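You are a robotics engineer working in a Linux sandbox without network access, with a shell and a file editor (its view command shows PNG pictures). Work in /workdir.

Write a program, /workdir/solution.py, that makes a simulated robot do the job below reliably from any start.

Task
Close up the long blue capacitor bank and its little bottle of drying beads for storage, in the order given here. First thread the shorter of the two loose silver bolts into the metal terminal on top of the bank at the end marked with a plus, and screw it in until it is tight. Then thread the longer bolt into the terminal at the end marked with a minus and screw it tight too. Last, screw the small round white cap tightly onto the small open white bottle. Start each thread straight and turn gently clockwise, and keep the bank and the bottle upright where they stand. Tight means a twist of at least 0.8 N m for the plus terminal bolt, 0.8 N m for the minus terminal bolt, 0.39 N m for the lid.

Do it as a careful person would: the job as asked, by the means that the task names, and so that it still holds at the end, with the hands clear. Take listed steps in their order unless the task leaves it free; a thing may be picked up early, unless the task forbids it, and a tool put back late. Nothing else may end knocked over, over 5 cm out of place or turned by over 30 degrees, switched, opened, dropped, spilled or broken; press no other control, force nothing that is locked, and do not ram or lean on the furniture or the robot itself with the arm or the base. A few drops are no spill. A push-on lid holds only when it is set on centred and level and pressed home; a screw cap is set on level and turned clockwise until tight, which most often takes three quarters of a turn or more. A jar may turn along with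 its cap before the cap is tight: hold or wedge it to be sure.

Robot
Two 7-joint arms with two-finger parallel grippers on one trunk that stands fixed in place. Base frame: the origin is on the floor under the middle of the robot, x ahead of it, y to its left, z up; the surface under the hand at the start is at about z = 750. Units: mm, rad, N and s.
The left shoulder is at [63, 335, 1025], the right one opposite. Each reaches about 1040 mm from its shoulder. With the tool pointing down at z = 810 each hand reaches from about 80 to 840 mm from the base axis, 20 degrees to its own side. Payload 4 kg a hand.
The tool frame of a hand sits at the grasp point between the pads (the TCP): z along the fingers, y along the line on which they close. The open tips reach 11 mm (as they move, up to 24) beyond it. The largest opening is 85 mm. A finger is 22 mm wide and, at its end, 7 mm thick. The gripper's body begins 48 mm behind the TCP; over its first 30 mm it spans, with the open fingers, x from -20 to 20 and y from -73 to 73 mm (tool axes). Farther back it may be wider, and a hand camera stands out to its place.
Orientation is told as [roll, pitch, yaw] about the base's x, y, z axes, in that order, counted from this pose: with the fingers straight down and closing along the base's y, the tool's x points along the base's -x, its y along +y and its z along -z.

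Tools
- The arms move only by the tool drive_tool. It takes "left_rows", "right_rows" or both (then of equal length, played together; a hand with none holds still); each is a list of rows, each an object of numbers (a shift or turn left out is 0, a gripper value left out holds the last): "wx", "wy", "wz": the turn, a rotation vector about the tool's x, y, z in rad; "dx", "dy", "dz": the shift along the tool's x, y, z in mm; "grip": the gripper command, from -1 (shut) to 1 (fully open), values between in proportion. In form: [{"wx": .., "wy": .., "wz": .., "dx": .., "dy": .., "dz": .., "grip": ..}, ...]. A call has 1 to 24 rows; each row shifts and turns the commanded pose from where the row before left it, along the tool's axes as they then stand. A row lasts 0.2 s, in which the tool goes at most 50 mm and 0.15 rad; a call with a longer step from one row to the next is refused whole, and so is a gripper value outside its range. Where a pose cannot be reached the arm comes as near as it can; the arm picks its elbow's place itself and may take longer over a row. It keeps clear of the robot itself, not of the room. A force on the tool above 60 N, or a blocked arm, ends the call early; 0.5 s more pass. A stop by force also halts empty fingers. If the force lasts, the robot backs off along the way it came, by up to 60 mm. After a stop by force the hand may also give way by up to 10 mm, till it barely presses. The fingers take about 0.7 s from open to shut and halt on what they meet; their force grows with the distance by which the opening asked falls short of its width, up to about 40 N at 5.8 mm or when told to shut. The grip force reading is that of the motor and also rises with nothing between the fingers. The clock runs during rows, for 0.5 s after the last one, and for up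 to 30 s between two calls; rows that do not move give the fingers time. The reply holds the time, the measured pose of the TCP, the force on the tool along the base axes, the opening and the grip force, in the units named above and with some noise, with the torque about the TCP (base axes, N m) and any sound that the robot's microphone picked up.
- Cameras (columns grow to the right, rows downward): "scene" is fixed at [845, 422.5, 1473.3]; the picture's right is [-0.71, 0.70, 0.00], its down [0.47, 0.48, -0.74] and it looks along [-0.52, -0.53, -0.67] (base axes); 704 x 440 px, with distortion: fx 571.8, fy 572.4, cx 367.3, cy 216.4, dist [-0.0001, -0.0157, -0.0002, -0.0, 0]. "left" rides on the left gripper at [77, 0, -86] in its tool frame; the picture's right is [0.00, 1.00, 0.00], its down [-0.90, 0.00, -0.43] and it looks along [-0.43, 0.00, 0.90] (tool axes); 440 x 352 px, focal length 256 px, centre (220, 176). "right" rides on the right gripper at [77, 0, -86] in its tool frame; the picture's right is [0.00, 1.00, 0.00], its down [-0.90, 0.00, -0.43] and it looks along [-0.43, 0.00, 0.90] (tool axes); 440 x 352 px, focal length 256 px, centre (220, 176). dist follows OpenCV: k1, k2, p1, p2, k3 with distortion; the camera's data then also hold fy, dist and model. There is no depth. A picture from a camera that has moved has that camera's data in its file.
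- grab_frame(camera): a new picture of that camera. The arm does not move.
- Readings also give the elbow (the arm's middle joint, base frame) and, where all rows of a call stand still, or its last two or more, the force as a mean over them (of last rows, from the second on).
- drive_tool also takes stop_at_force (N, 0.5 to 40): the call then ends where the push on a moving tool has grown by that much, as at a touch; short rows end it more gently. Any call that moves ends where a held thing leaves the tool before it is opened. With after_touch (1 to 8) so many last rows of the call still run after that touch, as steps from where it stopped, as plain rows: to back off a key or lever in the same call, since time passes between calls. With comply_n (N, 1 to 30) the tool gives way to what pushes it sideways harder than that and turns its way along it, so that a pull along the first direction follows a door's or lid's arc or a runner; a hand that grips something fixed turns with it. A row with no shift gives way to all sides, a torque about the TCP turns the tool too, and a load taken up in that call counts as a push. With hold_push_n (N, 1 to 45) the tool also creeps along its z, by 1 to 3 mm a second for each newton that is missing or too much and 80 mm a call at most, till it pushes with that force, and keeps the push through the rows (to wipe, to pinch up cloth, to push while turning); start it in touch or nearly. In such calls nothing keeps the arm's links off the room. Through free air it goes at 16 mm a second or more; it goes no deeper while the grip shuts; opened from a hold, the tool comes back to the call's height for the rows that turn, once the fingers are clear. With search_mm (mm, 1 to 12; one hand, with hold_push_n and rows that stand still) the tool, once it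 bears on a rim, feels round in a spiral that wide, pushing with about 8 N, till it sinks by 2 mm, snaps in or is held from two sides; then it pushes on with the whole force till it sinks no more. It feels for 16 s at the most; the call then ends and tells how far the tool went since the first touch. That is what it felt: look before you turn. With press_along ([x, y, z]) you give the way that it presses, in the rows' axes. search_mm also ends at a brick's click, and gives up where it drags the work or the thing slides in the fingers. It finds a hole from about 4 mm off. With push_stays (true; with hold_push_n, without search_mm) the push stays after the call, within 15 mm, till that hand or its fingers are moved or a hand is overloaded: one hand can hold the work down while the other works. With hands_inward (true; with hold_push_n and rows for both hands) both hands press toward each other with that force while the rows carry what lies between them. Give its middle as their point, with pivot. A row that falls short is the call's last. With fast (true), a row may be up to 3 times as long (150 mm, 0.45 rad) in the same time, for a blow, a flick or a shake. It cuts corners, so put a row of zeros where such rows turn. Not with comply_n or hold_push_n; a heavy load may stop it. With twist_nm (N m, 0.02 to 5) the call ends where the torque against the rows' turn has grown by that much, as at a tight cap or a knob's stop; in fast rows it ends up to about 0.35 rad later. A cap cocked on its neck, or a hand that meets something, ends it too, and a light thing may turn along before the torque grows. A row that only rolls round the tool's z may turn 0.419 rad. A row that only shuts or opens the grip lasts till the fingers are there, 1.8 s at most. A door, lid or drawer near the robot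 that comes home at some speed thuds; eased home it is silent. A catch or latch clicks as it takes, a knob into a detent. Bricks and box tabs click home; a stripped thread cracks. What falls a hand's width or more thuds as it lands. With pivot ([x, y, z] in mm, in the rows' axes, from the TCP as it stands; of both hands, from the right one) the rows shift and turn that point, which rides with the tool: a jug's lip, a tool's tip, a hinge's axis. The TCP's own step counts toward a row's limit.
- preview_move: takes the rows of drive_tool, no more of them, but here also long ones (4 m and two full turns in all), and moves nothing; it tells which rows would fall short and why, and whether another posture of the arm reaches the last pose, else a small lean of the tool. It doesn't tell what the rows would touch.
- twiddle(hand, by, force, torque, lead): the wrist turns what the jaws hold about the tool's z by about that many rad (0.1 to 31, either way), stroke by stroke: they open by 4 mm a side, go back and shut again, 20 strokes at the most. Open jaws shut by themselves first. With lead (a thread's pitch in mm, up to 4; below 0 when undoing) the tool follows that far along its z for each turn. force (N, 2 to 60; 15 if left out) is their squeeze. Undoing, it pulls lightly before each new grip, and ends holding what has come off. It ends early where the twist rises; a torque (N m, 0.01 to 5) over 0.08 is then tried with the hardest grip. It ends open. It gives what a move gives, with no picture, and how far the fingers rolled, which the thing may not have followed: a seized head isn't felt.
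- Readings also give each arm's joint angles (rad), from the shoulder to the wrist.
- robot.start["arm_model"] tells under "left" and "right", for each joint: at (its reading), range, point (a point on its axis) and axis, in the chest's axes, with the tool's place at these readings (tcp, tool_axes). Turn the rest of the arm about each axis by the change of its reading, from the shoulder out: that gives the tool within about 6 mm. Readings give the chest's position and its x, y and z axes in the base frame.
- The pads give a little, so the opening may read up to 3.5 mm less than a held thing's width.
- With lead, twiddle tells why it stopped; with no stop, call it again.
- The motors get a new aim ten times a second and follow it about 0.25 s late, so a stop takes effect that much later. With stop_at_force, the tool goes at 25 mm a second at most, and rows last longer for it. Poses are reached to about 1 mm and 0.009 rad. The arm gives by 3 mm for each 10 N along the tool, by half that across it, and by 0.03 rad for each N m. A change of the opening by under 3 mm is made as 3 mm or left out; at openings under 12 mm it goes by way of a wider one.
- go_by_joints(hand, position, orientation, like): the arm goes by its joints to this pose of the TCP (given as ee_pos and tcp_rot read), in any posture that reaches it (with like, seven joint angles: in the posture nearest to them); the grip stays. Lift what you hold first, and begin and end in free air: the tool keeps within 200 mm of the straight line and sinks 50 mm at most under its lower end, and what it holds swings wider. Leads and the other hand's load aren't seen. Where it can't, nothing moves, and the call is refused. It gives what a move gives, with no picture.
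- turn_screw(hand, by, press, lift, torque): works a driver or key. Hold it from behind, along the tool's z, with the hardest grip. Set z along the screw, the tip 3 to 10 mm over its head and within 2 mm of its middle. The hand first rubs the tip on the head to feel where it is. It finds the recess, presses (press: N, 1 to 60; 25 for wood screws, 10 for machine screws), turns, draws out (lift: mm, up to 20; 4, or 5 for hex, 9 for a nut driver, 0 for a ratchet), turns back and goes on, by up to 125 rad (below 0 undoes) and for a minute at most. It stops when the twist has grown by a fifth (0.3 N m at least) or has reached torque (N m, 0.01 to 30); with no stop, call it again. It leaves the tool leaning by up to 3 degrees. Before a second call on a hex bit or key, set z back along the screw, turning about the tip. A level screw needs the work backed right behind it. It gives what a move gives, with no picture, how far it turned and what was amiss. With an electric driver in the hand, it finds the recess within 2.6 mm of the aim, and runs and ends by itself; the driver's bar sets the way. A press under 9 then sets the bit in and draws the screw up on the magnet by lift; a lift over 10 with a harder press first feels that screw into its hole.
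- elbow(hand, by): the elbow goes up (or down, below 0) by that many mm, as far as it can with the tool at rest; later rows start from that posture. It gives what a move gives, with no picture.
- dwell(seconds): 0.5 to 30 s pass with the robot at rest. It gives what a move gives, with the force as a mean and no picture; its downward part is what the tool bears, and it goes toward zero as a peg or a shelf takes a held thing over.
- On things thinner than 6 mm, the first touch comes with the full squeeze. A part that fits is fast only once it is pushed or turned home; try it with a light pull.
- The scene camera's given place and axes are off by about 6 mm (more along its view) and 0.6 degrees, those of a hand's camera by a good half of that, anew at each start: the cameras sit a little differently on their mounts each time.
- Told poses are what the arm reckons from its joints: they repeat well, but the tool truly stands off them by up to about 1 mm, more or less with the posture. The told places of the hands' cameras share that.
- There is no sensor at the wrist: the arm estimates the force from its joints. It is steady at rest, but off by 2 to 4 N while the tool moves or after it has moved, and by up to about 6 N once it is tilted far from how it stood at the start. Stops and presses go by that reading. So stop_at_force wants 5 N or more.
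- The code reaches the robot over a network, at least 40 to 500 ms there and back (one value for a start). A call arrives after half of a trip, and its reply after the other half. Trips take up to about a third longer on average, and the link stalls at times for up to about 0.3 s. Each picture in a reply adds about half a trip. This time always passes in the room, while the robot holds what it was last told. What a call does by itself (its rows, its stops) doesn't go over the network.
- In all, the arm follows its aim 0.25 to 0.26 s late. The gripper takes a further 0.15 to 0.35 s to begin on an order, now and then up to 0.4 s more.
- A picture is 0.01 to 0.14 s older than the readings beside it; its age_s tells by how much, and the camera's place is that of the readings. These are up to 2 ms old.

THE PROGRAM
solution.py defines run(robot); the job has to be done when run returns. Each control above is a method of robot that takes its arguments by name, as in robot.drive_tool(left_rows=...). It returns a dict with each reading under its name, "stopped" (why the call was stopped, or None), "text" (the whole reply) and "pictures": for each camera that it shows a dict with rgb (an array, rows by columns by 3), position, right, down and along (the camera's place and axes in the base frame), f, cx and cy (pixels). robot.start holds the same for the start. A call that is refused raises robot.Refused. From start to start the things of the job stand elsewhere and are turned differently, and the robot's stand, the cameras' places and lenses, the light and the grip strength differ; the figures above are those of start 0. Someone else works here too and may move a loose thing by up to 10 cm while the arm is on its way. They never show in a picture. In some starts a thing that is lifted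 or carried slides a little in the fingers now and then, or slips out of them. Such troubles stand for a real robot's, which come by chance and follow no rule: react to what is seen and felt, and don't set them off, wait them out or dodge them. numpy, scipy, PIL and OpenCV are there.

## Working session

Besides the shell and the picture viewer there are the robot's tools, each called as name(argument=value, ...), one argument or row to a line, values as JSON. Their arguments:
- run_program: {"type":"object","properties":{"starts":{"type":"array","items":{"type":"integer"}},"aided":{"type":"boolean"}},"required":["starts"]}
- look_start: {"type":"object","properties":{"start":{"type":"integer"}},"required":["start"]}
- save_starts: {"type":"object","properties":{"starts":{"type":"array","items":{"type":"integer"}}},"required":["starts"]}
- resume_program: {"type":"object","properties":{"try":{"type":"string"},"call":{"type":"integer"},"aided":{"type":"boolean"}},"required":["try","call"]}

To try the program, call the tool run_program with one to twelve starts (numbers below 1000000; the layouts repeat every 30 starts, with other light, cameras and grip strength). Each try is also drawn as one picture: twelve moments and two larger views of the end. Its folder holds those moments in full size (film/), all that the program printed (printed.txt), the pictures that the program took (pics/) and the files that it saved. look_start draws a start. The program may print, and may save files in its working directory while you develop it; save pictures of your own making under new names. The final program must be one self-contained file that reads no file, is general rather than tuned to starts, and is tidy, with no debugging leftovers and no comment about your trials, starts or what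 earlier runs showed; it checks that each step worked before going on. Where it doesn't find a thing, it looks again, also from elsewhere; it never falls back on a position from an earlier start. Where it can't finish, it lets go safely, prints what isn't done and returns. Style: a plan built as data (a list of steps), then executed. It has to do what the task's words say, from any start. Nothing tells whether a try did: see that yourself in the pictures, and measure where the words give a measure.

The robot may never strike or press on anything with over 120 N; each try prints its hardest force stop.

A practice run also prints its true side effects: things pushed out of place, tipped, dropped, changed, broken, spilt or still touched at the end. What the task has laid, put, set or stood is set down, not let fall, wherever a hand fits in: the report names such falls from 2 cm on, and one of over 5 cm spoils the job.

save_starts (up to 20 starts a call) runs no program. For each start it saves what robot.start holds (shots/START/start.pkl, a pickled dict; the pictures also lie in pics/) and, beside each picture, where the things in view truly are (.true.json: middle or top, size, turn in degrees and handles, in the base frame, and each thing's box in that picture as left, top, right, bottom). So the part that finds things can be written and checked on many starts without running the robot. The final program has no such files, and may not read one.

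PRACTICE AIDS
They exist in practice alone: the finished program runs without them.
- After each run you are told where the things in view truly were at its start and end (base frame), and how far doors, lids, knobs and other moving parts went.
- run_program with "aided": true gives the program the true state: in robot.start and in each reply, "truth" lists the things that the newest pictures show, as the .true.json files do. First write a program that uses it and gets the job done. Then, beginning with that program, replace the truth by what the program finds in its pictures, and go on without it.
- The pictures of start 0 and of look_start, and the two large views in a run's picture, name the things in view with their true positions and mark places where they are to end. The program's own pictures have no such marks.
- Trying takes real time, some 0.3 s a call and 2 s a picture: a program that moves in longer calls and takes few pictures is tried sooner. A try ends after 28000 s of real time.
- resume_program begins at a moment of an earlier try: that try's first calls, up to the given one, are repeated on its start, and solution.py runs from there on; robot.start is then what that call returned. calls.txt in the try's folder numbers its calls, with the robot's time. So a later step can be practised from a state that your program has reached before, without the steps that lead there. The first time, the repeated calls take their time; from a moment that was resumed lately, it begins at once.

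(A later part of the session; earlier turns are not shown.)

run_program(
  starts=[415,416,417,418,419,420,421,422,423,424,425,426],
)

```text
start 415: the program ran to its end; ended at 2097 s after 822 calls; force stops 0; side effects: none; picture: runs/106_start415/film.png
truly, at the start (base frame, mm): supercapacitor bank middle [477.0, -152.0, 821.0], turned -91.0 degrees; silica gel bottle middle [309.0, 406.0, 782.0], turned -63.0 degrees; steel parts dish middle [600.0, 345.0, 771.0], turned 90.0 degrees; pen pot middle [545.0, 570.0, 799.0], turned 90.0 degrees; minus terminal bolt middle [330.0, -20.0, 784.0], turned 90.0 degrees; plus terminal bolt middle [330.0, -180.0, 776.0], turned 90.0 degrees; round battery middle [665.0, 240.0, 757.0], turned 78.0 degrees; insulating tape middle [570.0, 150.0, 759.0], turned 90.0 degrees; round battery middle [700.0, 240.0, 757.0], turned 98.0 degrees; plus terminal washer middle [330.0, -180.0, 758.0], slid to -0.2 (shut 0.0, open 27.0); nine-volt battery middle [668.0, 165.0, 774.0], turned 75.0 degrees; minus terminal washer middle [330.0, -20.0, 758.0], slid to -0.2 (shut 0.0, open 43.0); yellow duster middle [702.0, 537.0, 751.0], its own corners [[805.0, 437.0, 751.0], [804.0, 634.0, 751.0], [606.0, 634.0, 751.0], [607.0, 437.0, 752.0]], 100% lying open; nine-volt battery middle [680.0, 115.0, 774.0], turned 100.0 degrees; lid middle [320.0, 120.0, 756.0], turned 90.0 degrees
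truly, at the end (base frame, mm): supercapacitor bank middle [477.0, -153.0, 821.0], turned -92.0 degrees; silica gel bottle middle [310.0, 403.0, 782.0], turned -77.0 degrees; black box lid middle [576.0, -584.0, 813.0], turned 105.0 degrees; pen pot middle [545.0, 570.0, 799.0], turned 90.0 degrees; minus terminal bolt middle [473.0, -320.0, 919.0], turned 145.0 degrees; minus terminal nut middle [473.0, -320.0, 900.0], turned to 90.0 degrees (shut 0.0, open 12470.0); minus spring washer middle [473.0, -320.0, 896.0], slid to 0.3 (shut 0.0, open 44.0); minus terminal washer middle [473.0, -320.0, 894.0], slid to -0.1 (shut 0.0, open 43.0); disc case lid middle [578.0, -590.0, 760.0], turned to -0.0 degrees (shut 0.0, open 175.0); clear disc case middle [578.0, -590.0, 754.0], turned 105.0 degrees; lid middle [310.0, 403.0, 812.0], turned -128.0 degrees; yellow duster middle [702.0, 537.0, 751.0], its own corners [[805.0, 437.0, 751.0], [804.0, 634.0, 751.0], [606.0, 634.0, 751.0], [607.0, 437.0, 752.0]], 100% lying open; steel parts dish middle [600.0, 345.0, 771.0], turned 90.0 degrees; red test probe middle [722.0, -453.0, 758.0], turned 89.0 degrees; black test probe middle [678.0, -393.0, 756.0], turned 57.0 degrees; black probe lead middle [722.0, -443.0, 754.0]
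truly, parts that move: plus terminal washer slides from 0 (shut) to 27 (open) mm: -0.2 at the start, -0.2 to -0 on the way, -0.1 at the end; minus terminal washer slides from 0 (shut) to 43 (open) mm: -0.2 at the start, -0.2 to 0 on the way, -0.1 at the end; disc case lid turns from 0 (shut) to 175 (open) degrees: -0 at the start, -0 to -0 on the way, -0 at the end; power strip switch turns from -11 (shut) to 11 (open) degrees: -11 at the start, -11 to -11 on the way, -11 at the end; minus terminal nut turns from 0 (shut) to 12470 (open) degrees: 90 at the start, 90 to 90 on the way, 90 at the end; plus terminal nut turns from 0 (shut) to 7862 (open) degrees: 90 at the start, 90 to 90 on the way, 90 at the end; black probe-end clip lever turns from 0 (shut) to 38 (open) degrees: 3.1 at the start, 3.1 to 3.1 on the way, 3.1 at the end; multimeter range dial turns from 0 (shut) to 180 (open) degrees: 54 at the start, 54 to 54 on the way, 54 at the end
Could not thread the short bolt into the plus terminal: the right hand was stopped in row 3 (right hand): the force on the tool changed by as much as was asked; the commanded pose now lies on the row's line, as far along as the tool got.
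Both bolts and the cap are screwed on.

start 416: the program ran to its end; ended at 1325 s after 526 calls; force stops 0; side effects: none; picture: runs/106_start416/film.png
truly, at the start (base frame, mm): supercapacitor bank middle [512.0, -103.0, 821.0], turned 101.0 degrees; silica gel bottle middle [348.0, 341.0, 782.0], turned 140.0 degrees; minus terminal bolt middle [330.0, 30.0, 784.0], turned 90.0 degrees; plus terminal bolt middle [330.0, -130.0, 776.0], turned 90.0 degrees; minus terminal nut middle [330.0, 30.0, 765.0], turned to 90.0 degrees (shut 0.0, open 12470.0); plus terminal nut middle [330.0, -130.0, 765.0], turned to 90.0 degrees (shut 0.0, open 7862.0); minus terminal washer middle [330.0, 30.0, 758.0], slid to -0.2 (shut 0.0, open 43.0); plus terminal washer middle [330.0, -130.0, 758.0], slid to -0.2 (shut 0.0, open 27.0); insulating tape middle [570.0, 200.0, 759.0], turned 90.0 degrees; steel parts dish middle [600.0, 395.0, 771.0], turned 90.0 degrees; lid middle [320.0, 170.0, 756.0], turned 90.0 degrees; nine-volt battery middle [668.0, 215.0, 774.0], turned 75.0 degrees; round battery middle [665.0, 290.0, 757.0], turned 78.0 degrees; nine-volt battery middle [680.0, 165.0, 774.0], turned 100.0 degrees; round battery middle [700.0, 290.0, 757.0], turned 98.0 degrees; pen pot middle [545.0, 620.0, 799.0], turned 90.0 degrees
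truly, at the end (base frame, mm): supercapacitor bank middle [512.0, -104.0, 821.0], turned 101.0 degrees; silica gel bottle middle [349.0, 340.0, 782.0], turned 151.0 degrees; black box lid middle [576.0, -534.0, 813.0], turned 105.0 degrees; black storage box middle [576.0, -534.0, 789.0], turned 105.0 degrees; disc case lid middle [578.0, -540.0, 760.0], turned to -0.0 degrees (shut 0.0, open 175.0); clear disc case middle [578.0, -540.0, 754.0], turned 105.0 degrees; offcut of white wire middle [644.0, -719.0, 778.0]; plus terminal bolt middle [540.0, -260.0, 911.0], turned 161.0 degrees; disc spindle middle [664.0, -671.0, 804.0], turned 90.0 degrees; plus terminal nut middle [540.0, -260.0, 900.0], turned to 90.0 degrees (shut 0.0, open 7862.0); plus terminal washer middle [540.0, -260.0, 894.0], slid to -0.0 (shut 0.0, open 27.0); lid middle [349.0, 340.0, 812.0], turned -125.0 degrees; red test probe middle [722.0, -403.0, 758.0], turned 89.0 degrees; black test probe middle [678.0, -343.0, 756.0], turned 57.0 degrees; black probe lead middle [722.0, -393.0, 754.0]
truly, parts that move: minus terminal nut turns from 0 (shut) to 12470 (open) degrees: 90 at the start, 90 to 90 on the way, 90 at the end; plus terminal nut turns from 0 (shut) to 7862 (open) degrees: 90 at the start, 90 to 90 on the way, 90 at the end; minus terminal washer slides from 0 (shut) to 43 (open) mm: -0.2 at the start, -0.2 to -0 on the way, -0 at the end; plus terminal washer slides from 0 (shut) to 27 (open) mm: -0.2 at the start, -0.2 to -0 on the way, -0 at the end; disc case lid turns from 0 (shut) to 175 (open) degrees: -0 at the start, -0 to -0 on the way, -0 at the end; black probe-end clip lever turns from 0 (shut) to 38 (open) degrees: 3.1 at the start, 3.1 to 3.1 on the way,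 3.1 at the end; red probe-end clip lever turns from 0 (shut) to 38 (open) degrees: 3.4 at the start, 3.4 to 3.4 on the way, 3.4 at the end; multimeter hold button slides from 0 (shut) to 2 (open) mm: -0 at the start, -0 to -0 on the way, -0 at the end
Both bolts and the cap are screwed on.

start 417: the program ran to its end; ended at 442 s after 215 calls; force stops 0; side effects: none; picture: runs/106_start417/film.png
truly, at the start (base frame, mm): supercapacitor bank middle [840.0, 129.0, 821.0], turned -142.0 degrees; silica gel bottle middle [660.0, 375.0, 782.0], turned -59.0 degrees; lid middle [601.0, 205.0, 756.0], turned 135.0 degrees
truly, at the end (base frame, mm): supercapacitor bank middle [840.0, 129.0, 821.0], turned -142.0 degrees; silica gel bottle middle [660.0, 375.0, 782.0], turned -59.0 degrees; pen pot middle [442.0, 682.0, 799.0], turned 135.0 degrees; steel parts dish middle [640.0, 562.0, 771.0], turned 135.0 degrees; yellow duster middle [577.0, 770.0, 751.0], its own corners [[720.0, 772.0, 751.0], [580.0, 911.0, 751.0], [440.0, 770.0, 751.0], [580.0, 632.0, 752.0]], 100% lying open; round battery middle [760.0, 534.0, 757.0], turned 123.0 degrees; round battery middle [785.0, 559.0, 757.0], turned 143.0 degrees; insulating tape middle [757.0, 403.0, 759.0], turned 135.0 degrees
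truly, parts that move: minus terminal nut turns from 0 (shut) to 12470 (open) degrees: 90 at the start, 90 to 90 on the way, 90 at the end; minus terminal washer slides from 0 (shut) to 43 (open) mm: -0.2 at the start, -0.2 to -0.2 on the way, -0.2 at the end; plus terminal nut turns from 0 (shut) to 7862 (open) degrees: 90 at the start, 90 to 90 on the way, 90 at the end; plus terminal washer slides from 0 (shut) to 27 (open) mm: -0.2 at the start, -0.2 to -0.2 on the way, -0.2 at the end; minus spring washer slides from 0 (shut) to 44 (open) mm: 0.3 at the start, 0.3 to 0.3 on the way, 0.3 at the end
Could not calibrate the right camera: the right hand cannot reach [ 644.  165. 1048.].
Could not calibrate the right camera: the right hand cannot reach [ 643.  165. 1048.].
Could not calibrate the right camera: the right hand cannot reach [ 648.  163. 1048.].
Could not calibrate the right camera: the right hand cannot reach [ 644.  165. 1048.].
Could not calibrate the right camera: the right hand cannot reach [ 644.  164. 1048.].
Could not calibrate the right camera: the right hand cannot reach [ 648.  164. 1048.].
Could not calibrate the right camera: the right hand cannot reach [ 645.  165. 1048.].
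Not done: calibrate the right camera; find the bank; read the signs on the bank; find the bottle; find the long bolt; find the short bolt; note what else is on the table; stand the short bolt up if it lies; stand the long bolt up if it lies; pick up the short bolt; thread the short bolt into the plus terminal; screw the short bolt in; tighten the short bolt; pick up the long bolt; thread the long bolt into the minus terminal; screw the long bolt in; tighten the long bolt; pick up the cap; set the cap on the bottle; take hold of the bottle; screw the cap tight.

start 418: the program ran to its end; ended at 1629 s after 685 calls; force stops 0; side effects: none; picture: runs/106_start418/film.png
truly, at the start (base frame, mm): supercapacitor bank middle [581.0, -121.0, 821.0], turned 106.0 degrees; silica gel bottle middle [348.0, 330.0, 782.0], turned 153.0 degrees; plus terminal bolt middle [380.0, -180.0, 776.0], turned 90.0 degrees; minus terminal bolt middle [380.0, -20.0, 784.0], turned 90.0 degrees; plus terminal nut middle [380.0, -180.0, 765.0], turned to 90.0 degrees (shut 0.0, open 7862.0); plus terminal washer middle [380.0, -180.0, 758.0], slid to -0.2 (shut 0.0, open 27.0); minus terminal nut middle [380.0, -20.0, 765.0], turned to 90.0 degrees (shut 0.0, open 12470.0); minus terminal washer middle [380.0, -20.0, 758.0], slid to -0.2 (shut 0.0, open 43.0); lid middle [370.0, 120.0, 756.0], turned 90.0 degrees
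truly, at the end (base frame, mm): supercapacitor bank middle [581.0, -122.0, 821.0], turned 105.0 degrees; silica gel bottle middle [353.0, 328.0, 782.0], turned 138.0 degrees; black box lid middle [626.0, -584.0, 813.0], turned 105.0 degrees; black storage box middle [626.0, -584.0, 789.0], turned 105.0 degrees; disc case lid middle [628.0, -590.0, 760.0], turned to -0.0 degrees (shut 0.0, open 175.0); clear disc case middle [628.0, -590.0, 754.0], turned 105.0 degrees; plus terminal bolt middle [620.0, -276.0, 911.0], turned 171.0 degrees; plus terminal nut middle [620.0, -276.0, 900.0], turned to 90.0 degrees (shut 0.0, open 7862.0); plus terminal washer middle [620.0, -276.0, 894.0], slid to -0.1 (shut 0.0, open 27.0); lid middle [353.0, 328.0, 812.0], turned -157.0 degrees; steel parts dish middle [650.0, 345.0, 771.0], turned 90.0 degrees; black test probe middle [728.0, -393.0, 756.0], turned 57.0 degrees; black probe lead middle [772.0, -443.0, 754.0]
truly, parts that move: plus terminal nut turns from 0 (shut) to 7862 (open) degrees: 90 at the start, 90 to 90 on the way, 90 at the end; plus terminal washer slides from 0 (shut) to 27 (open) mm: -0.2 at the start, -0.2 to -0 on the way, -0.1 at the end; minus terminal nut turns from 0 (shut) to 12470 (open) degrees: 90 at the start, 90 to 90 on the way, 90 at the end; minus terminal washer slides from 0 (shut) to 43 (open) mm: -0.2 at the start, -0.2 to -0 on the way, -0.1 at the end; disc case lid turns from 0 (shut) to 175 (open) degrees: -0 at the start, -0 to -0 on the way, -0 at the end; multimeter range dial turns from 0 (shut) to 180 (open) degrees: 54 at the start, 54 to 54 on the way, 54 at the end; minus spring washer slides from 0 (shut) to 44 (open) mm: 0.3 at the start, 0.3 to 0.3 on the way, 0.3 at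 the end; multimeter hold button slides from 0 (shut) to 2 (open) mm: -0 at the start, -0 to -0 on the way, -0 at the end
Both bolts and the cap are screwed on.

start 419: the program ran to its end; ended at 1714 s after 649 calls; force stops 0; side effects: none; picture: runs/106_start419/film.png
truly, at the start (base frame, mm): supercapacitor bank middle [503.0, -189.0, 821.0], turned -77.0 degrees; silica gel bottle middle [306.0, 142.0, 782.0], turned 15.0 degrees; plus terminal bolt middle [380.0, -230.0, 776.0], turned 90.0 degrees; plus terminal nut middle [380.0, -230.0, 765.0], turned to 90.0 degrees (shut 0.0, open 7862.0); minus terminal bolt middle [380.0, -70.0, 784.0], turned 90.0 degrees; plus terminal washer middle [380.0, -230.0, 758.0], slid to -0.2 (shut 0.0, open 27.0); minus terminal nut middle [380.0, -70.0, 765.0], turned to 90.0 degrees (shut 0.0, open 12470.0); minus terminal washer middle [380.0, -70.0, 758.0], slid to -0.2 (shut 0.0, open 43.0); lid middle [370.0, 70.0, 756.0], turned 90.0 degrees
truly, at the end (base frame, mm): supercapacitor bank middle [502.0, -189.0, 821.0], turned -78.0 degrees; silica gel bottle middle [307.0, 143.0, 782.0], turned 13.0 degrees; minus terminal bolt middle [536.0, -353.0, 919.0], turned 102.0 degrees; black box lid middle [626.0, -634.0, 813.0], turned 105.0 degrees; minus terminal nut middle [536.0, -353.0, 900.0], turned to 90.0 degrees (shut 0.0, open 12470.0); minus spring washer middle [536.0, -353.0, 896.0], slid to 0.3 (shut 0.0, open 44.0); minus terminal washer middle [536.0, -353.0, 894.0], slid to -0.1 (shut 0.0, open 43.0); black storage box middle [626.0, -634.0, 789.0], turned 105.0 degrees; disc case lid middle [628.0, -640.0, 760.0], turned to -0.0 degrees (shut 0.0, open 175.0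); clear disc case middle [628.0, -640.0, 754.0], turned 105.0 degrees; black test probe middle [728.0, -443.0, 756.0], turned 57.0 degrees; black probe lead middle [772.0, -493.0, 754.0]
truly, parts that move: plus terminal nut turns from 0 (shut) to 7862 (open) degrees: 90 at the start, 90 to 90 on the way, 90 at the end; plus terminal washer slides from 0 (shut) to 27 (open) mm: -0.2 at the start, -0.2 to 0 on the way, -0.1 at the end; minus terminal nut turns from 0 (shut) to 12470 (open) degrees: 90 at the start, 90 to 90 on the way, 90 at the end; minus terminal washer slides from 0 (shut) to 43 (open) mm: -0.2 at the start, -0.2 to -0 on the way, -0.1 at the end; disc case lid turns from 0 (shut) to 175 (open) degrees: -0 at the start, -0 to -0 on the way, -0 at the end; red probe-end clip lever turns from 0 (shut) to 38 (open) degrees: 3.4 at the start, 3.4 to 3.4 on the way, 3.4 at the end; black probe-end clip lever turns from 0 (shut) to 38 (open) degrees: 3.1 at the start, 3.1 to 3.1 on the way, 3.1 at the end; multimeter range dial turns from 0 (shut) to 180 (open) degrees: 54 at the start, 54 to 54 on the way, 54 at the end
Both bolts and the cap are screwed on.

start 420: the program ran to its end; ended at 2352 s after 848 calls; force stops 0; side effects: plus bolt tipped; picture: runs/106_start420/film.png
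truly, at the start (base frame, mm): supercapacitor bank middle [569.0, -50.0, 821.0], turned 104.0 degrees; silica gel bottle middle [533.0, 185.0, 782.0], turned 148.0 degrees; plus terminal bolt middle [380.0, -130.0, 776.0], turned 90.0 degrees; lid middle [370.0, 170.0, 756.0], turned 90.0 degrees; plus terminal nut middle [380.0, -130.0, 765.0], turned to 90.0 degrees (shut 0.0, open 7862.0); minus terminal bolt middle [380.0, 30.0, 784.0], turned 90.0 degrees; plus terminal washer middle [380.0, -130.0, 758.0], slid to -0.2 (shut 0.0, open 27.0); minus terminal nut middle [380.0, 30.0, 765.0], turned to 90.0 degrees (shut 0.0, open 12470.0); minus terminal washer middle [380.0, 30.0, 758.0], slid to -0.2 (shut 0.0, open 43.0)
truly, at the end (base frame, mm): supercapacitor bank middle [569.0, -50.0, 821.0], turned 104.0 degrees; silica gel bottle middle [533.0, 185.0, 782.0], turned 148.0 degrees; black box lid middle [626.0, -534.0, 813.0], turned 105.0 degrees; black storage box middle [626.0, -534.0, 789.0], turned 105.0 degrees; disc case lid middle [628.0, -540.0, 760.0], turned to -0.0 degrees (shut 0.0, open 175.0); clear disc case middle [628.0, -540.0, 754.0], turned 105.0 degrees; blank disc middle [714.0, -670.0, 811.0], turned -150.0 degrees; blank disc middle [714.0, -670.0, 809.0], turned 170.0 degrees; blank disc middle [714.0, -670.0, 808.0], turned 130.0 degrees; blank disc middle [714.0, -670.0, 807.0], turned 90.0 degrees; shrink-wrapped pack of blank discs middle [714.0, -670.0, 782.0], turned 90.0 degrees; offcut of white wire middle [694.0, -718.0, 778.0]; disc spindle middle [714.0, -670.0, 804.0], turned 90.0 degrees
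truly, parts that move: plus terminal nut turns from 0 (shut) to 7862 (open) degrees: 90 at the start, 90 to 90 on the way, 90 at the end; plus terminal washer slides from 0 (shut) to 27 (open) mm: -0.2 at the start, -0.2 to 0 on the way, -0 at the end; minus terminal nut turns from 0 (shut) to 12470 (open) degrees: 90 at the start, 90 to 90 on the way, 90 at the end; minus terminal washer slides from 0 (shut) to 43 (open) mm: -0.2 at the start, -0.2 to -0.2 on the way, -0.2 at the end; disc case lid turns from 0 (shut) to 175 (open) degrees: -0 at the start, -0 to -0 on the way, -0 at the end; black probe-end clip lever turns from 0 (shut) to 38 (open) degrees: 3.1 at the start, 3.1 to 3.1 on the way, 3.1 at the end; red probe-end clip lever turns from 0 (shut) to 38 (open) degrees: 3.4 at the start, 3.4 to 3.4 on the way, 3.4 at the end; multimeter range dial turns from 0 (shut) to 180 (open) degrees: 54 at the start, 54 to 54 on the way, 54 at the end
Could not thread the short bolt into the plus terminal: the right hand was stopped in row 4 (right hand): the held thing left the tool; the commanded pose is now the measured one.
Could not thread the short bolt into the plus terminal: the right hand was stopped in row 6 (right hand): the held thing left the tool; the commanded pose is now the measured one.
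Could not find the short bolt: the short bolt is not to be seen.
Could not find the short bolt: the short bolt is not to be seen.
Could not find the short bolt: the short bolt is not to be seen.
Could not find the short bolt: the short bolt is not to be seen.
Could not find the short bolt: the short bolt is not to be seen.
Could not find the short bolt: the short bolt is not to be seen.
Could not find the short bolt: the short bolt is not to be seen.
Not done: find the short bolt; note what else is on the table; stand the short bolt up if it lies; stand the long bolt up if it lies; pick up the short bolt; thread the short bolt into the plus terminal; screw the short bolt in; tighten the short bolt; pick up the long bolt; thread the long bolt into the minus terminal; screw the long bolt in; tighten the long bolt; pick up the cap; set the cap on the bottle; take hold of the bottle; screw the cap tight.

start 421: the program ran to its end; ended at 2434 s after 900 calls; force stops 0; side effects: none; picture: runs/106_start421/film.png
truly, at the start (base frame, mm): supercapacitor bank middle [457.0, -52.0, 821.0], turned 93.0 degrees; silica gel bottle middle [455.0, 327.0, 782.0], turned 66.0 degrees; minus terminal bolt middle [380.0, 30.0, 784.0], turned 90.0 degrees; plus terminal bolt middle [380.0, -130.0, 776.0], turned 90.0 degrees; plus terminal nut middle [380.0, -130.0, 765.0], turned to 90.0 degrees (shut 0.0, open 7862.0); plus terminal washer middle [380.0, -130.0, 758.0], slid to -0.2 (shut 0.0, open 27.0); minus terminal nut middle [380.0, 30.0, 765.0], turned to 90.0 degrees (shut 0.0, open 12470.0); minus terminal washer middle [380.0, 30.0, 758.0], slid to -0.2 (shut 0.0, open 43.0); lid middle [370.0, 170.0, 756.0], turned 90.0 degrees
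truly, at the end (base frame, mm): supercapacitor bank middle [457.0, -51.0, 821.0], turned 93.0 degrees; silica gel bottle middle [455.0, 326.0, 782.0], turned 52.0 degrees; black box lid middle [626.0, -534.0, 813.0], turned 105.0 degrees; black storage box middle [626.0, -534.0, 789.0], turned 105.0 degrees; disc case lid middle [628.0, -540.0, 760.0], turned to -0.0 degrees (shut 0.0, open 175.0); clear disc case middle [628.0, -540.0, 754.0], turned 105.0 degrees; blank disc middle [713.0, -671.0, 811.0], turned -150.0 degrees; blank disc middle [713.0, -670.0, 809.0], turned 170.0 degrees; blank disc middle [713.0, -670.0, 807.0], turned 90.0 degrees; lid middle [455.0, 326.0, 812.0], turned 162.0 degrees; shrink-wrapped pack of blank discs middle [714.0, -671.0, 782.0], turned 90.0 degrees; offcut of white wire middle [694.0, -719.0, 778.0]; disc spindle middle [714.0, -671.0, 804.0], turned 90.0 degrees; steel parts dish middle [650.0, 395.0, 771.0], turned 90.0 degrees; plus terminal bolt middle [465.0, -210.0, 911.0], turned 105.0 degrees; plus terminal nut middle [465.0, -210.0, 900.0], turned to 90.0 degrees (shut 0.0, open 7862.0)
truly, parts that move: plus terminal nut turns from 0 (shut) to 7862 (open) degrees: 90 at the start, 90 to 90 on the way, 90 at the end; plus terminal washer slides from 0 (shut) to 27 (open) mm: -0.2 at the start, -0.2 to -0 on the way, -0.1 at the end; minus terminal nut turns from 0 (shut) to 12470 (open) degrees: 90 at the start, 90 to 90 on the way, 90 at the end; minus terminal washer slides from 0 (shut) to 43 (open) mm: -0.2 at the start, -0.2 to -0 on the way, -0.1 at the end; disc case lid turns from 0 (shut) to 175 (open) degrees: -0 at the start, -0 to -0 on the way, -0 at the end; black probe-end clip lever turns from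 0 (shut) to 38 (open) degrees: 3.1 at the start, 3.1 to 3.1 on the way, 3.1 at the end; red probe-end clip lever turns from 0 (shut) to 38 (open) degrees: 3.4 at the start, 3.4 to 3.4 on the way, 3.4 at the end; multimeter range dial turns from 0 (shut) to 180 (open) degrees: 54 at the start, 54 to 54 on the way, 54 at the end
Could not thread the short bolt into the plus terminal: the left hand was stopped in row 5 (left hand): the held thing left the tool; the commanded pose is now the measured one.
Could not thread the long bolt into the minus terminal: the right hand was stopped in row 5 (right hand): the held thing left the tool; the commanded pose is now the measured one.
The long bolt is as tight as both hands can turn it, but they felt only 0.77 N m.
Both bolts and the cap are screwed on.

start 422: the program ran to its end; ended at 1346 s after 591 calls; force stops 0; side effects: none; picture: runs/106_start422/film.png
truly, at the start (base frame, mm): supercapacitor bank middle [536.0, -39.0, 821.0], turned -104.0 degrees; silica gel bottle middle [547.0, 227.0, 782.0], turned -113.0 degrees; plus terminal bolt middle [430.0, -130.0, 776.0], turned 90.0 degrees; plus terminal washer middle [430.0, -130.0, 758.0], slid to -0.2 (shut 0.0, open 27.0); minus terminal bolt middle [430.0, 30.0, 784.0], turned 90.0 degrees; minus terminal nut middle [430.0, 30.0, 765.0], turned to 90.0 degrees (shut 0.0, open 12470.0); minus terminal washer middle [430.0, 30.0, 758.0], slid to -0.2 (shut 0.0, open 43.0); lid middle [420.0, 170.0, 756.0], turned 90.0 degrees; insulating tape middle [670.0, 200.0, 759.0], turned 90.0 degrees; steel parts dish middle [700.0, 395.0, 771.0], turned 90.0 degrees
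truly, at the end (base frame, mm): supercapacitor bank middle [536.0, -38.0, 821.0], turned -104.0 degrees; silica gel bottle middle [547.0, 227.0, 782.0], turned -102.0 degrees; black box lid middle [676.0, -534.0, 813.0], turned 105.0 degrees; black storage box middle [676.0, -534.0, 789.0], turned 105.0 degrees; disc case lid middle [678.0, -540.0, 760.0], turned to -0.0 degrees (shut 0.0, open 175.0); clear disc case middle [678.0, -540.0, 754.0], turned 105.0 degrees; minus terminal bolt middle [496.0, -200.0, 919.0], turned 165.0 degrees; minus terminal nut middle [496.0, -200.0, 900.0], turned to 90.0 degrees (shut 0.0, open 12470.0); minus terminal washer middle [496.0, -200.0, 894.0], slid to -0.1 (shut 0.0, open 43.0); lid middle [547.0, 227.0, 812.0], turned -143.0 degrees
truly, parts that move: plus terminal washer slides from 0 (shut) to 27 (open) mm: -0.2 at the start, -0.2 to 0 on the way, -0.1 at the end; minus terminal nut turns from 0 (shut) to 12470 (open) degrees: 90 at the start, 90 to 90 on the way, 90 at the end; minus terminal washer slides from 0 (shut) to 43 (open) mm: -0.2 at the start, -0.2 to -0 on the way, -0.1 at the end; disc case lid turns from 0 (shut) to 175 (open) degrees: -0 at the start, -0 to -0 on the way, -0 at the end; plus terminal nut turns from 0 (shut) to 7862 (open) degrees: 90 at the start, 90 to 90 on the way, 90 at the end; black probe-end clip lever turns from 0 (shut) to 38 (open) degrees: 3.1 at the start, 3.1 to 3.1 on the way, 3.1 at the end; minus spring washer slides from 0 (shut) to 44 (open) mm: 0.3 at the start, 0.3 to 0.3 on the way, 0.3 at the end; red probe-end clip lever turns from 0 (shut) to 38 (open) degrees: 3.4 at the start, 3.4 to 3.4 on the way, 3.4 at the end
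Both bolts and the cap are screwed on.

start 423: the program ran to its end; ended at 1383 s after 621 calls; force stops 0; side effects: none; picture: runs/106_start423/film.png
truly, at the start (base frame, mm): supercapacitor bank middle [652.0, -119.0, 821.0], turned 76.0 degrees; silica gel bottle middle [504.0, 385.0, 782.0], turned 168.0 degrees; lid middle [420.0, 120.0, 756.0], turned 90.0 degrees; minus terminal bolt middle [430.0, -20.0, 784.0], turned 90.0 degrees; plus terminal bolt middle [430.0, -180.0, 776.0], turned 90.0 degrees; minus terminal nut middle [430.0, -20.0, 765.0], turned to 90.0 degrees (shut 0.0, open 12470.0); plus terminal nut middle [430.0, -180.0, 765.0], turned to 90.0 degrees (shut 0.0, open 7862.0); minus terminal washer middle [430.0, -20.0, 758.0], slid to -0.2 (shut 0.0, open 43.0); plus terminal washer middle [430.0, -180.0, 758.0], slid to -0.2 (shut 0.0, open 27.0); insulating tape middle [670.0, 150.0, 759.0], turned 90.0 degrees; steel parts dish middle [700.0, 345.0, 771.0], turned 90.0 degrees
truly, at the end (base frame, mm): supercapacitor bank middle [652.0, -119.0, 821.0], turned 75.0 degrees; silica gel bottle middle [504.0, 385.0, 782.0], turned 165.0 degrees; black box lid middle [676.0, -584.0, 813.0], turned 105.0 degrees; pen pot middle [645.0, 570.0, 799.0], turned 90.0 degrees; lid middle [504.0, 385.0, 812.0], turned -136.0 degrees; black storage box middle [676.0, -584.0, 789.0], turned 105.0 degrees; disc case lid middle [678.0, -590.0, 760.0], turned to -0.0 degrees (shut 0.0, open 175.0); clear disc case middle [678.0, -590.0, 754.0], turned 105.0 degrees; plus terminal bolt middle [608.0, -272.0, 911.0], turned 172.0 degrees; plus terminal nut middle [608.0, -272.0, 900.0], turned to 90.0 degrees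 (shut 0.0, open 7862.0); plus terminal washer middle [608.0, -272.0, 894.0], slid to -0.1 (shut 0.0, open 27.0); blank disc middle [763.0, -721.0, 811.0], turned -150.0 degrees; shrink-wrapped pack of blank discs middle [764.0, -721.0, 782.0], turned 90.0 degrees; disc spindle middle [764.0, -721.0, 804.0], turned 90.0 degrees; steel parts dish middle [700.0, 345.0, 771.0], turned 90.0 degrees; yellow duster middle [802.0, 537.0, 751.0], its own corners [[905.0, 437.0, 751.0], [904.0, 634.0, 751.0], [706.0, 634.0, 751.0], [707.0, 437.0, 752.0]], 100% lying open
truly, parts that move: minus terminal nut turns from 0 (shut) to 12470 (open) degrees: 90 at the start, 90 to 90 on the way, 90 at the end; plus terminal nut turns from 0 (shut) to 7862 (open) degrees: 90 at the start, 90 to 90 on the way, 90 at the end; minus terminal washer slides from 0 (shut) to 43 (open) mm: -0.2 at the start, -0.2 to 0 on the way, -0.1 at the end; plus terminal washer slides from 0 (shut) to 27 (open) mm: -0.2 at the start, -0.2 to -0 on the way, -0.1 at the end; disc case lid turns from 0 (shut) to 175 (open) degrees: -0 at the start, -0 to -0 on the way, -0 at the end; black probe-end clip lever turns from 0 (shut) to 38 (open) degrees: 3.1 at the start, 3.1 to 3.1 on the way, 3.1 at the end; multimeter range dial turns from 0 (shut) to 180 (open) degrees: 54 at the start, 54 to 54 on the way, 54 at the end; minus spring washer slides from 0 (shut) to 44 (open) mm: 0.3 at the start, 0.3 to 0.3 on the way, 0.3 at the end
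Both bolts and the cap are screwed on.

start 424: the program ran to its end; ended at 1433 s after 651 calls; force stops 0; side effects: none; picture: runs/106_start424/film.png
truly, at the start (base frame, mm): supercapacitor bank middle [546.0, -119.0, 821.0], turned -111.0 degrees; silica gel bottle middle [299.0, 257.0, 782.0], turned -110.0 degrees; plus terminal bolt middle [380.0, -180.0, 776.0], turned 90.0 degrees; plus terminal nut middle [380.0, -180.0, 765.0], turned to 90.0 degrees (shut 0.0, open 7862.0); minus terminal bolt middle [380.0, -20.0, 784.0], turned 90.0 degrees; plus terminal washer middle [380.0, -180.0, 758.0], slid to -0.2 (shut 0.0, open 27.0); lid middle [370.0, 120.0, 756.0], turned 90.0 degrees; minus terminal nut middle [380.0, -20.0, 765.0], turned to 90.0 degrees (shut 0.0, open 12470.0); minus terminal washer middle [380.0, -20.0, 758.0], slid to -0.2 (shut 0.0, open 43.0); insulating tape middle [620.0, 150.0, 759.0], turned 90.0 degrees
truly, at the end (base frame, mm): supercapacitor bank middle [546.0, -118.0, 821.0], turned -111.0 degrees; silica gel bottle middle [298.0, 257.0, 782.0], turned -108.0 degrees; black box lid middle [626.0, -584.0, 813.0], turned 105.0 degrees; pen pot middle [595.0, 570.0, 799.0], turned 90.0 degrees; black storage box middle [626.0, -584.0, 789.0], turned 105.0 degrees; disc case lid middle [628.0, -590.0, 760.0], turned to -0.0 degrees (shut 0.0, open 175.0); minus terminal bolt middle [486.0, -274.0, 919.0], turned 156.0 degrees; clear disc case middle [628.0, -590.0, 754.0], turned 105.0 degrees; minus terminal nut middle [486.0, -274.0, 900.0], turned to 90.0 degrees (shut 0.0, open 12470.0); minus terminal washer middle [486.0, -274.0, 894.0], slid to -0.1 (shut 0.0, open 43.0); yellow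 duster middle [752.0, 537.0, 751.0], its own corners [[855.0, 437.0, 751.0], [854.0, 634.0, 751.0], [655.0, 634.0, 751.0], [657.0, 437.0, 752.0]], 100% lying open; steel parts dish middle [650.0, 345.0, 771.0], turned 90.0 degrees; black test probe middle [728.0, -393.0, 756.0], turned 57.0 degrees; black probe lead middle [772.0, -443.0, 754.0]; lid middle [298.0, 257.0, 812.0], turned -156.0 degrees
truly, parts that move: plus terminal nut turns from 0 (shut) to 7862 (open) degrees: 90 at the start, 90 to 90 on the way, 90 at the end; plus terminal washer slides from 0 (shut) to 27 (open) mm: -0.2 at the start, -0.2 to 0 on the way, -0.1 at the end; minus terminal nut turns from 0 (shut) to 12470 (open) degrees: 90 at the start, 90 to 90 on the way, 90 at the end; minus terminal washer slides from 0 (shut) to 43 (open) mm: -0.2 at the start, -0.2 to -0 on the way, -0.1 at the end; disc case lid turns from 0 (shut) to 175 (open) degrees: -0 at the start, -0 to -0 on the way, -0 at the end; black probe-end clip lever turns from 0 (shut) to 38 (open) degrees: 3.1 at the start, 3.1 to 3.1 on the way, 3.1 at the end; multimeter range dial turns from 0 (shut) to 180 (open) degrees: 54 at the start, 54 to 54 on the way, 54 at the end; minus spring washer slides from 0 (shut) to 44 (open) mm: 0.3 at the start, 0.3 to 0.3 on the way, 0.3 at the end
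Both bolts and the cap are screwed on.

start 425: the program ran to its end; ended at 1475 s after 665 calls; force stops 0; side effects: none; picture: runs/106_start425/film.png
truly, at the start (base frame, mm): supercapacitor bank middle [453.0, -117.0, 821.0], turned -112.0 degrees; silica gel bottle middle [259.0, 183.0, 782.0], turned -91.0 degrees; plus terminal bolt middle [330.0, -180.0, 776.0], turned 90.0 degrees; plus terminal washer middle [330.0, -180.0, 758.0], slid to -0.2 (shut 0.0, open 27.0); minus terminal bolt middle [330.0, -20.0, 784.0], turned 90.0 degrees; lid middle [320.0, 120.0, 756.0], turned 90.0 degrees; minus terminal nut middle [330.0, -20.0, 765.0], turned to 90.0 degrees (shut 0.0, open 12470.0); minus terminal washer middle [330.0, -20.0, 758.0], slid to -0.2 (shut 0.0, open 43.0)
truly, at the end (base frame, mm): supercapacitor bank middle [453.0, -113.0, 821.0], turned -113.0 degrees; silica gel bottle middle [258.0, 184.0, 782.0], turned -110.0 degrees; black box lid middle [576.0, -584.0, 813.0], turned 105.0 degrees; pen pot middle [545.0, 570.0, 799.0], turned 90.0 degrees; disc case lid middle [578.0, -590.0, 760.0], turned to -0.0 degrees (shut 0.0, open 175.0); clear disc case middle [578.0, -590.0, 754.0], turned 105.0 degrees; minus terminal bolt middle [387.0, -267.0, 919.0], turned 154.0 degrees; minus terminal nut middle [387.0, -267.0, 900.0], turned to 90.0 degrees (shut 0.0, open 12470.0); minus terminal washer middle [387.0, -267.0, 894.0], slid to -0.1 (shut 0.0, open 43.0); yellow duster middle [702.0, 537.0, 751.0], its own corners [[805.0, 437.0, 751.0], [804.0, 634.0, 751.0], [605.0, 634.0, 751.0], [607.0, 437.0, 752.0]], 100% lying open; steel parts dish middle [600.0, 345.0, 771.0], turned 90.0 degrees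; red test probe middle [723.0, -452.0, 758.0], turned 89.0 degrees; black test probe middle [678.0, -393.0, 756.0], turned 57.0 degrees; black probe lead middle [722.0, -443.0, 754.0]
truly, parts that move: plus terminal washer slides from 0 (shut) to 27 (open) mm: -0.2 at the start, -0.2 to 0 on the way, -0.1 at the end; minus terminal nut turns from 0 (shut) to 12470 (open) degrees: 90 at the start, 90 to 90 on the way, 90 at the end; minus terminal washer slides from 0 (shut) to 43 (open) mm: -0.2 at the start, -0.2 to -0 on the way, -0.1 at the end; disc case lid turns from 0 (shut) to 175 (open) degrees: -0 at the start, -0 to -0 on the way, -0 at the end; power strip switch turns from -11 (shut) to 11 (open) degrees: -11 at the start, -11 to -11 on the way, -11 at the end; red probe-end clip lever turns from 0 (shut) to 38 (open) degrees: 3.4 at the start, 3.4 to 3.4 on the way, 3.4 at the end; black probe-end clip lever turns from 0 (shut) to 38 (open) degrees: 3.1 at the start, 3.1 to 3.1 on the way, 3.1 at the end; multimeter range dial turns from 0 (shut) to 180 (open) degrees: 54 at the start, 54 to 54 on the way, 54 at the end
Both bolts and the cap are screwed on.

start 426: the program ran to its end; ended at 2522 s after 892 calls; force stops 0; side effects: none; picture: runs/106_start426/film.png
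truly, at the start (base frame, mm): supercapacitor bank middle [590.0, -131.0, 821.0], turned -111.0 degrees; silica gel bottle middle [373.0, 249.0, 782.0], turned 65.0 degrees; plus terminal bolt middle [380.0, -180.0, 776.0], turned 90.0 degrees; minus terminal bolt middle [380.0, -20.0, 784.0], turned 90.0 degrees; plus terminal nut middle [380.0, -180.0, 765.0], turned to 90.0 degrees (shut 0.0, open 7862.0); plus terminal washer middle [380.0, -180.0, 758.0], slid to -0.2 (shut 0.0, open 27.0); minus terminal nut middle [380.0, -20.0, 765.0], turned to 90.0 degrees (shut 0.0, open 12470.0); minus terminal washer middle [380.0, -20.0, 758.0], slid to -0.2 (shut 0.0, open 43.0); lid middle [370.0, 120.0, 756.0], turned 90.0 degrees; insulating tape middle [620.0, 150.0, 759.0], turned 90.0 degrees
truly, at the end (base frame, mm): supercapacitor bank middle [590.0, -131.0, 821.0], turned -111.0 degrees; silica gel bottle middle [374.0, 250.0, 782.0], turned 63.0 degrees; black box lid middle [626.0, -584.0, 813.0], turned 105.0 degrees; pen pot middle [595.0, 570.0, 799.0], turned 90.0 degrees; black storage box middle [626.0, -584.0, 789.0], turned 105.0 degrees; minus terminal bolt middle [530.0, -286.0, 919.0], turned 147.0 degrees; disc case lid middle [628.0, -590.0, 760.0], turned to -0.0 degrees (shut 0.0, open 175.0); clear disc case middle [628.0, -590.0, 754.0], turned 105.0 degrees; minus terminal nut middle [530.0, -286.0, 900.0], turned to 90.0 degrees (shut 0.0, open 12470.0); minus terminal washer middle [530.0, -286.0, 894.0], slid to -0.1 (shut 0.0, open 43.0); yellow duster middle [752.0, 537.0, 751.0], its own corners [[855.0, 437.0, 751.0], [854.0, 634.0, 751.0], [656.0, 634.0, 751.0], [657.0, 437.0, 752.0]], 100% lying open; steel parts dish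 middle [650.0, 345.0, 771.0], turned 90.0 degrees; lid middle [374.0, 250.0, 812.0], turned -152.0 degrees; black test probe middle [728.0, -393.0, 756.0], turned 57.0 degrees; black probe lead middle [772.0, -443.0, 754.0]
truly, parts that move: plus terminal nut turns from 0 (shut) to 7862 (open) degrees: 90 at the start, 90 to 90 on the way, 90 at the end; plus terminal washer slides from 0 (shut) to 27 (open) mm: -0.2 at the start, -0.2 to 0.2 on the way, -0.1 at the end; minus terminal nut turns from 0 (shut) to 12470 (open) degrees: 90 at the start, 90 to 90 on the way, 90 at the end; minus terminal washer slides from 0 (shut) to 43 (open) mm: -0.2 at the start, -0.2 to -0 on the way, -0.1 at the end; disc case lid turns from 0 (shut) to 175 (open) degrees: -0 at the start, -0 to -0 on the way, -0 at the end; black probe-end clip lever turns from 0 (shut) to 38 (open) degrees: 3.1 at the start, 3.1 to 3.1 on the way, 3.1 at the end; multimeter range dial turns from 0 (shut) to 180 (open) degrees: 54 at the start, 54 to 54 on the way, 54 at the end; minus spring washer slides from 0 (shut) to 44 (open) mm: 0.3 at the start, 0.3 to 0.3 on the way, 0.3 at the end
Could not thread the short bolt into the plus terminal: the left hand was stopped in row 5 (left hand): the held thing left the tool; the commanded pose is now the measured one.
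Could not stand the short bolt up if it lies: the short bolt slipped from the fingers.
Could not stand the short bolt up if it lies: the left hand was stopped in row 1 (left hand): the held thing left the tool; the commanded pose is now the measured one.
Both bolts and the cap are screwed on.
```

```bash
cd /workdir; cmp solution.py dev/bak12/solution_106.py && echo same; ls runs/106_start420/pics | grep png | sort -n | tr '\n' ' ' | sed 's/.png//g;s/_left/l/g;s/_right/r/g' | cut -c1-900; echo; awk '$4=="grab_frame" && $2>250 && $2<1150 {printf "%s:%d ", $1,$2}' runs/106_start420/calls.txt
```

```text
same
000l 000r 000_scene 006l 009l 011l 014l 016l 021r 024r 026r 029r 031r 036l 039l 041l 044l 046l 048l 054r 056r 058r 061r 063r 065r 070l 073l 078r 081r 086l 089l 093l 097l 103r 106r 109r 111r 114r 120r 133l 135l 137l 139l 141l 147r 149r 151r 153r 156r 161l 163l 167l 171l 178r 180r 183r 185r 189r 191r 220r 222r 237r 248r 250r 253r 255r 258r 260r 275l 277l 279l 281l 283l 288r 290r 292r 294r 296r 301l 303l 307l 311l 317r 321r 324r 327r 330r 334r 338r 341r 344r 346r 349r 351r 357l 359l 363l 365l 367l 369l 371l 375r 377r 379r 382r 384r 388l 390l 393l 398l 404r 406r 409r 411r 415r 419r 423r 425r 428r 430r 432r 435r 440l 442l 446l 448l 450l 452l 454l 458r 460r 462r 464r 467r 471l 473l 476l 480l 486r 489r 492r 494r 498l 500l 505r 509r 514r 516r 519r 521r 524r 526r 531l 533l 538r 540r 544l 546l 548l 550l 552l 556r 558r 560r 562r 564r 569l 571l 574l 578l 584r 588r 591r 593r 597r 601r 605r 607r 609r 

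82:256 84:262 86:278 88:284 91:290 96:294 108:313 110:317 112:321 114:323 116:326 121:337 123:340 125:344 127:346 129:350 133:375 135:381 138:393 142:402 148:413 150:418 153:422 155:428 158:447 160:453 186:546 188:551 201:617 212:640 214:646 216:652 218:658 221:664 223:666 237:688 239:692 241:696 243:698 245:701 250:712 252:715 254:719 256:721 258:725 262:747 264:752 267:765 271:774 277:785 281:794 284:801 286:807 289:825 293:834 297:845 299:850 302:864 304:870 307:881 309:887 314:901 316:907 320:913 322:917 324:921 326:923 328:926 332:934 334:938 336:942 338:944 340:947 344:974 346:980 349:992 353:1001 359:1011 361:1017 364:1024 366:1030 369:1050 373:1058 377:1068 379:1074 382:1086 384:1092 386:1099 388:1105 393:1119 395:1125 399:1132 401:1135 403:1139 405:1141 407:1144 
```

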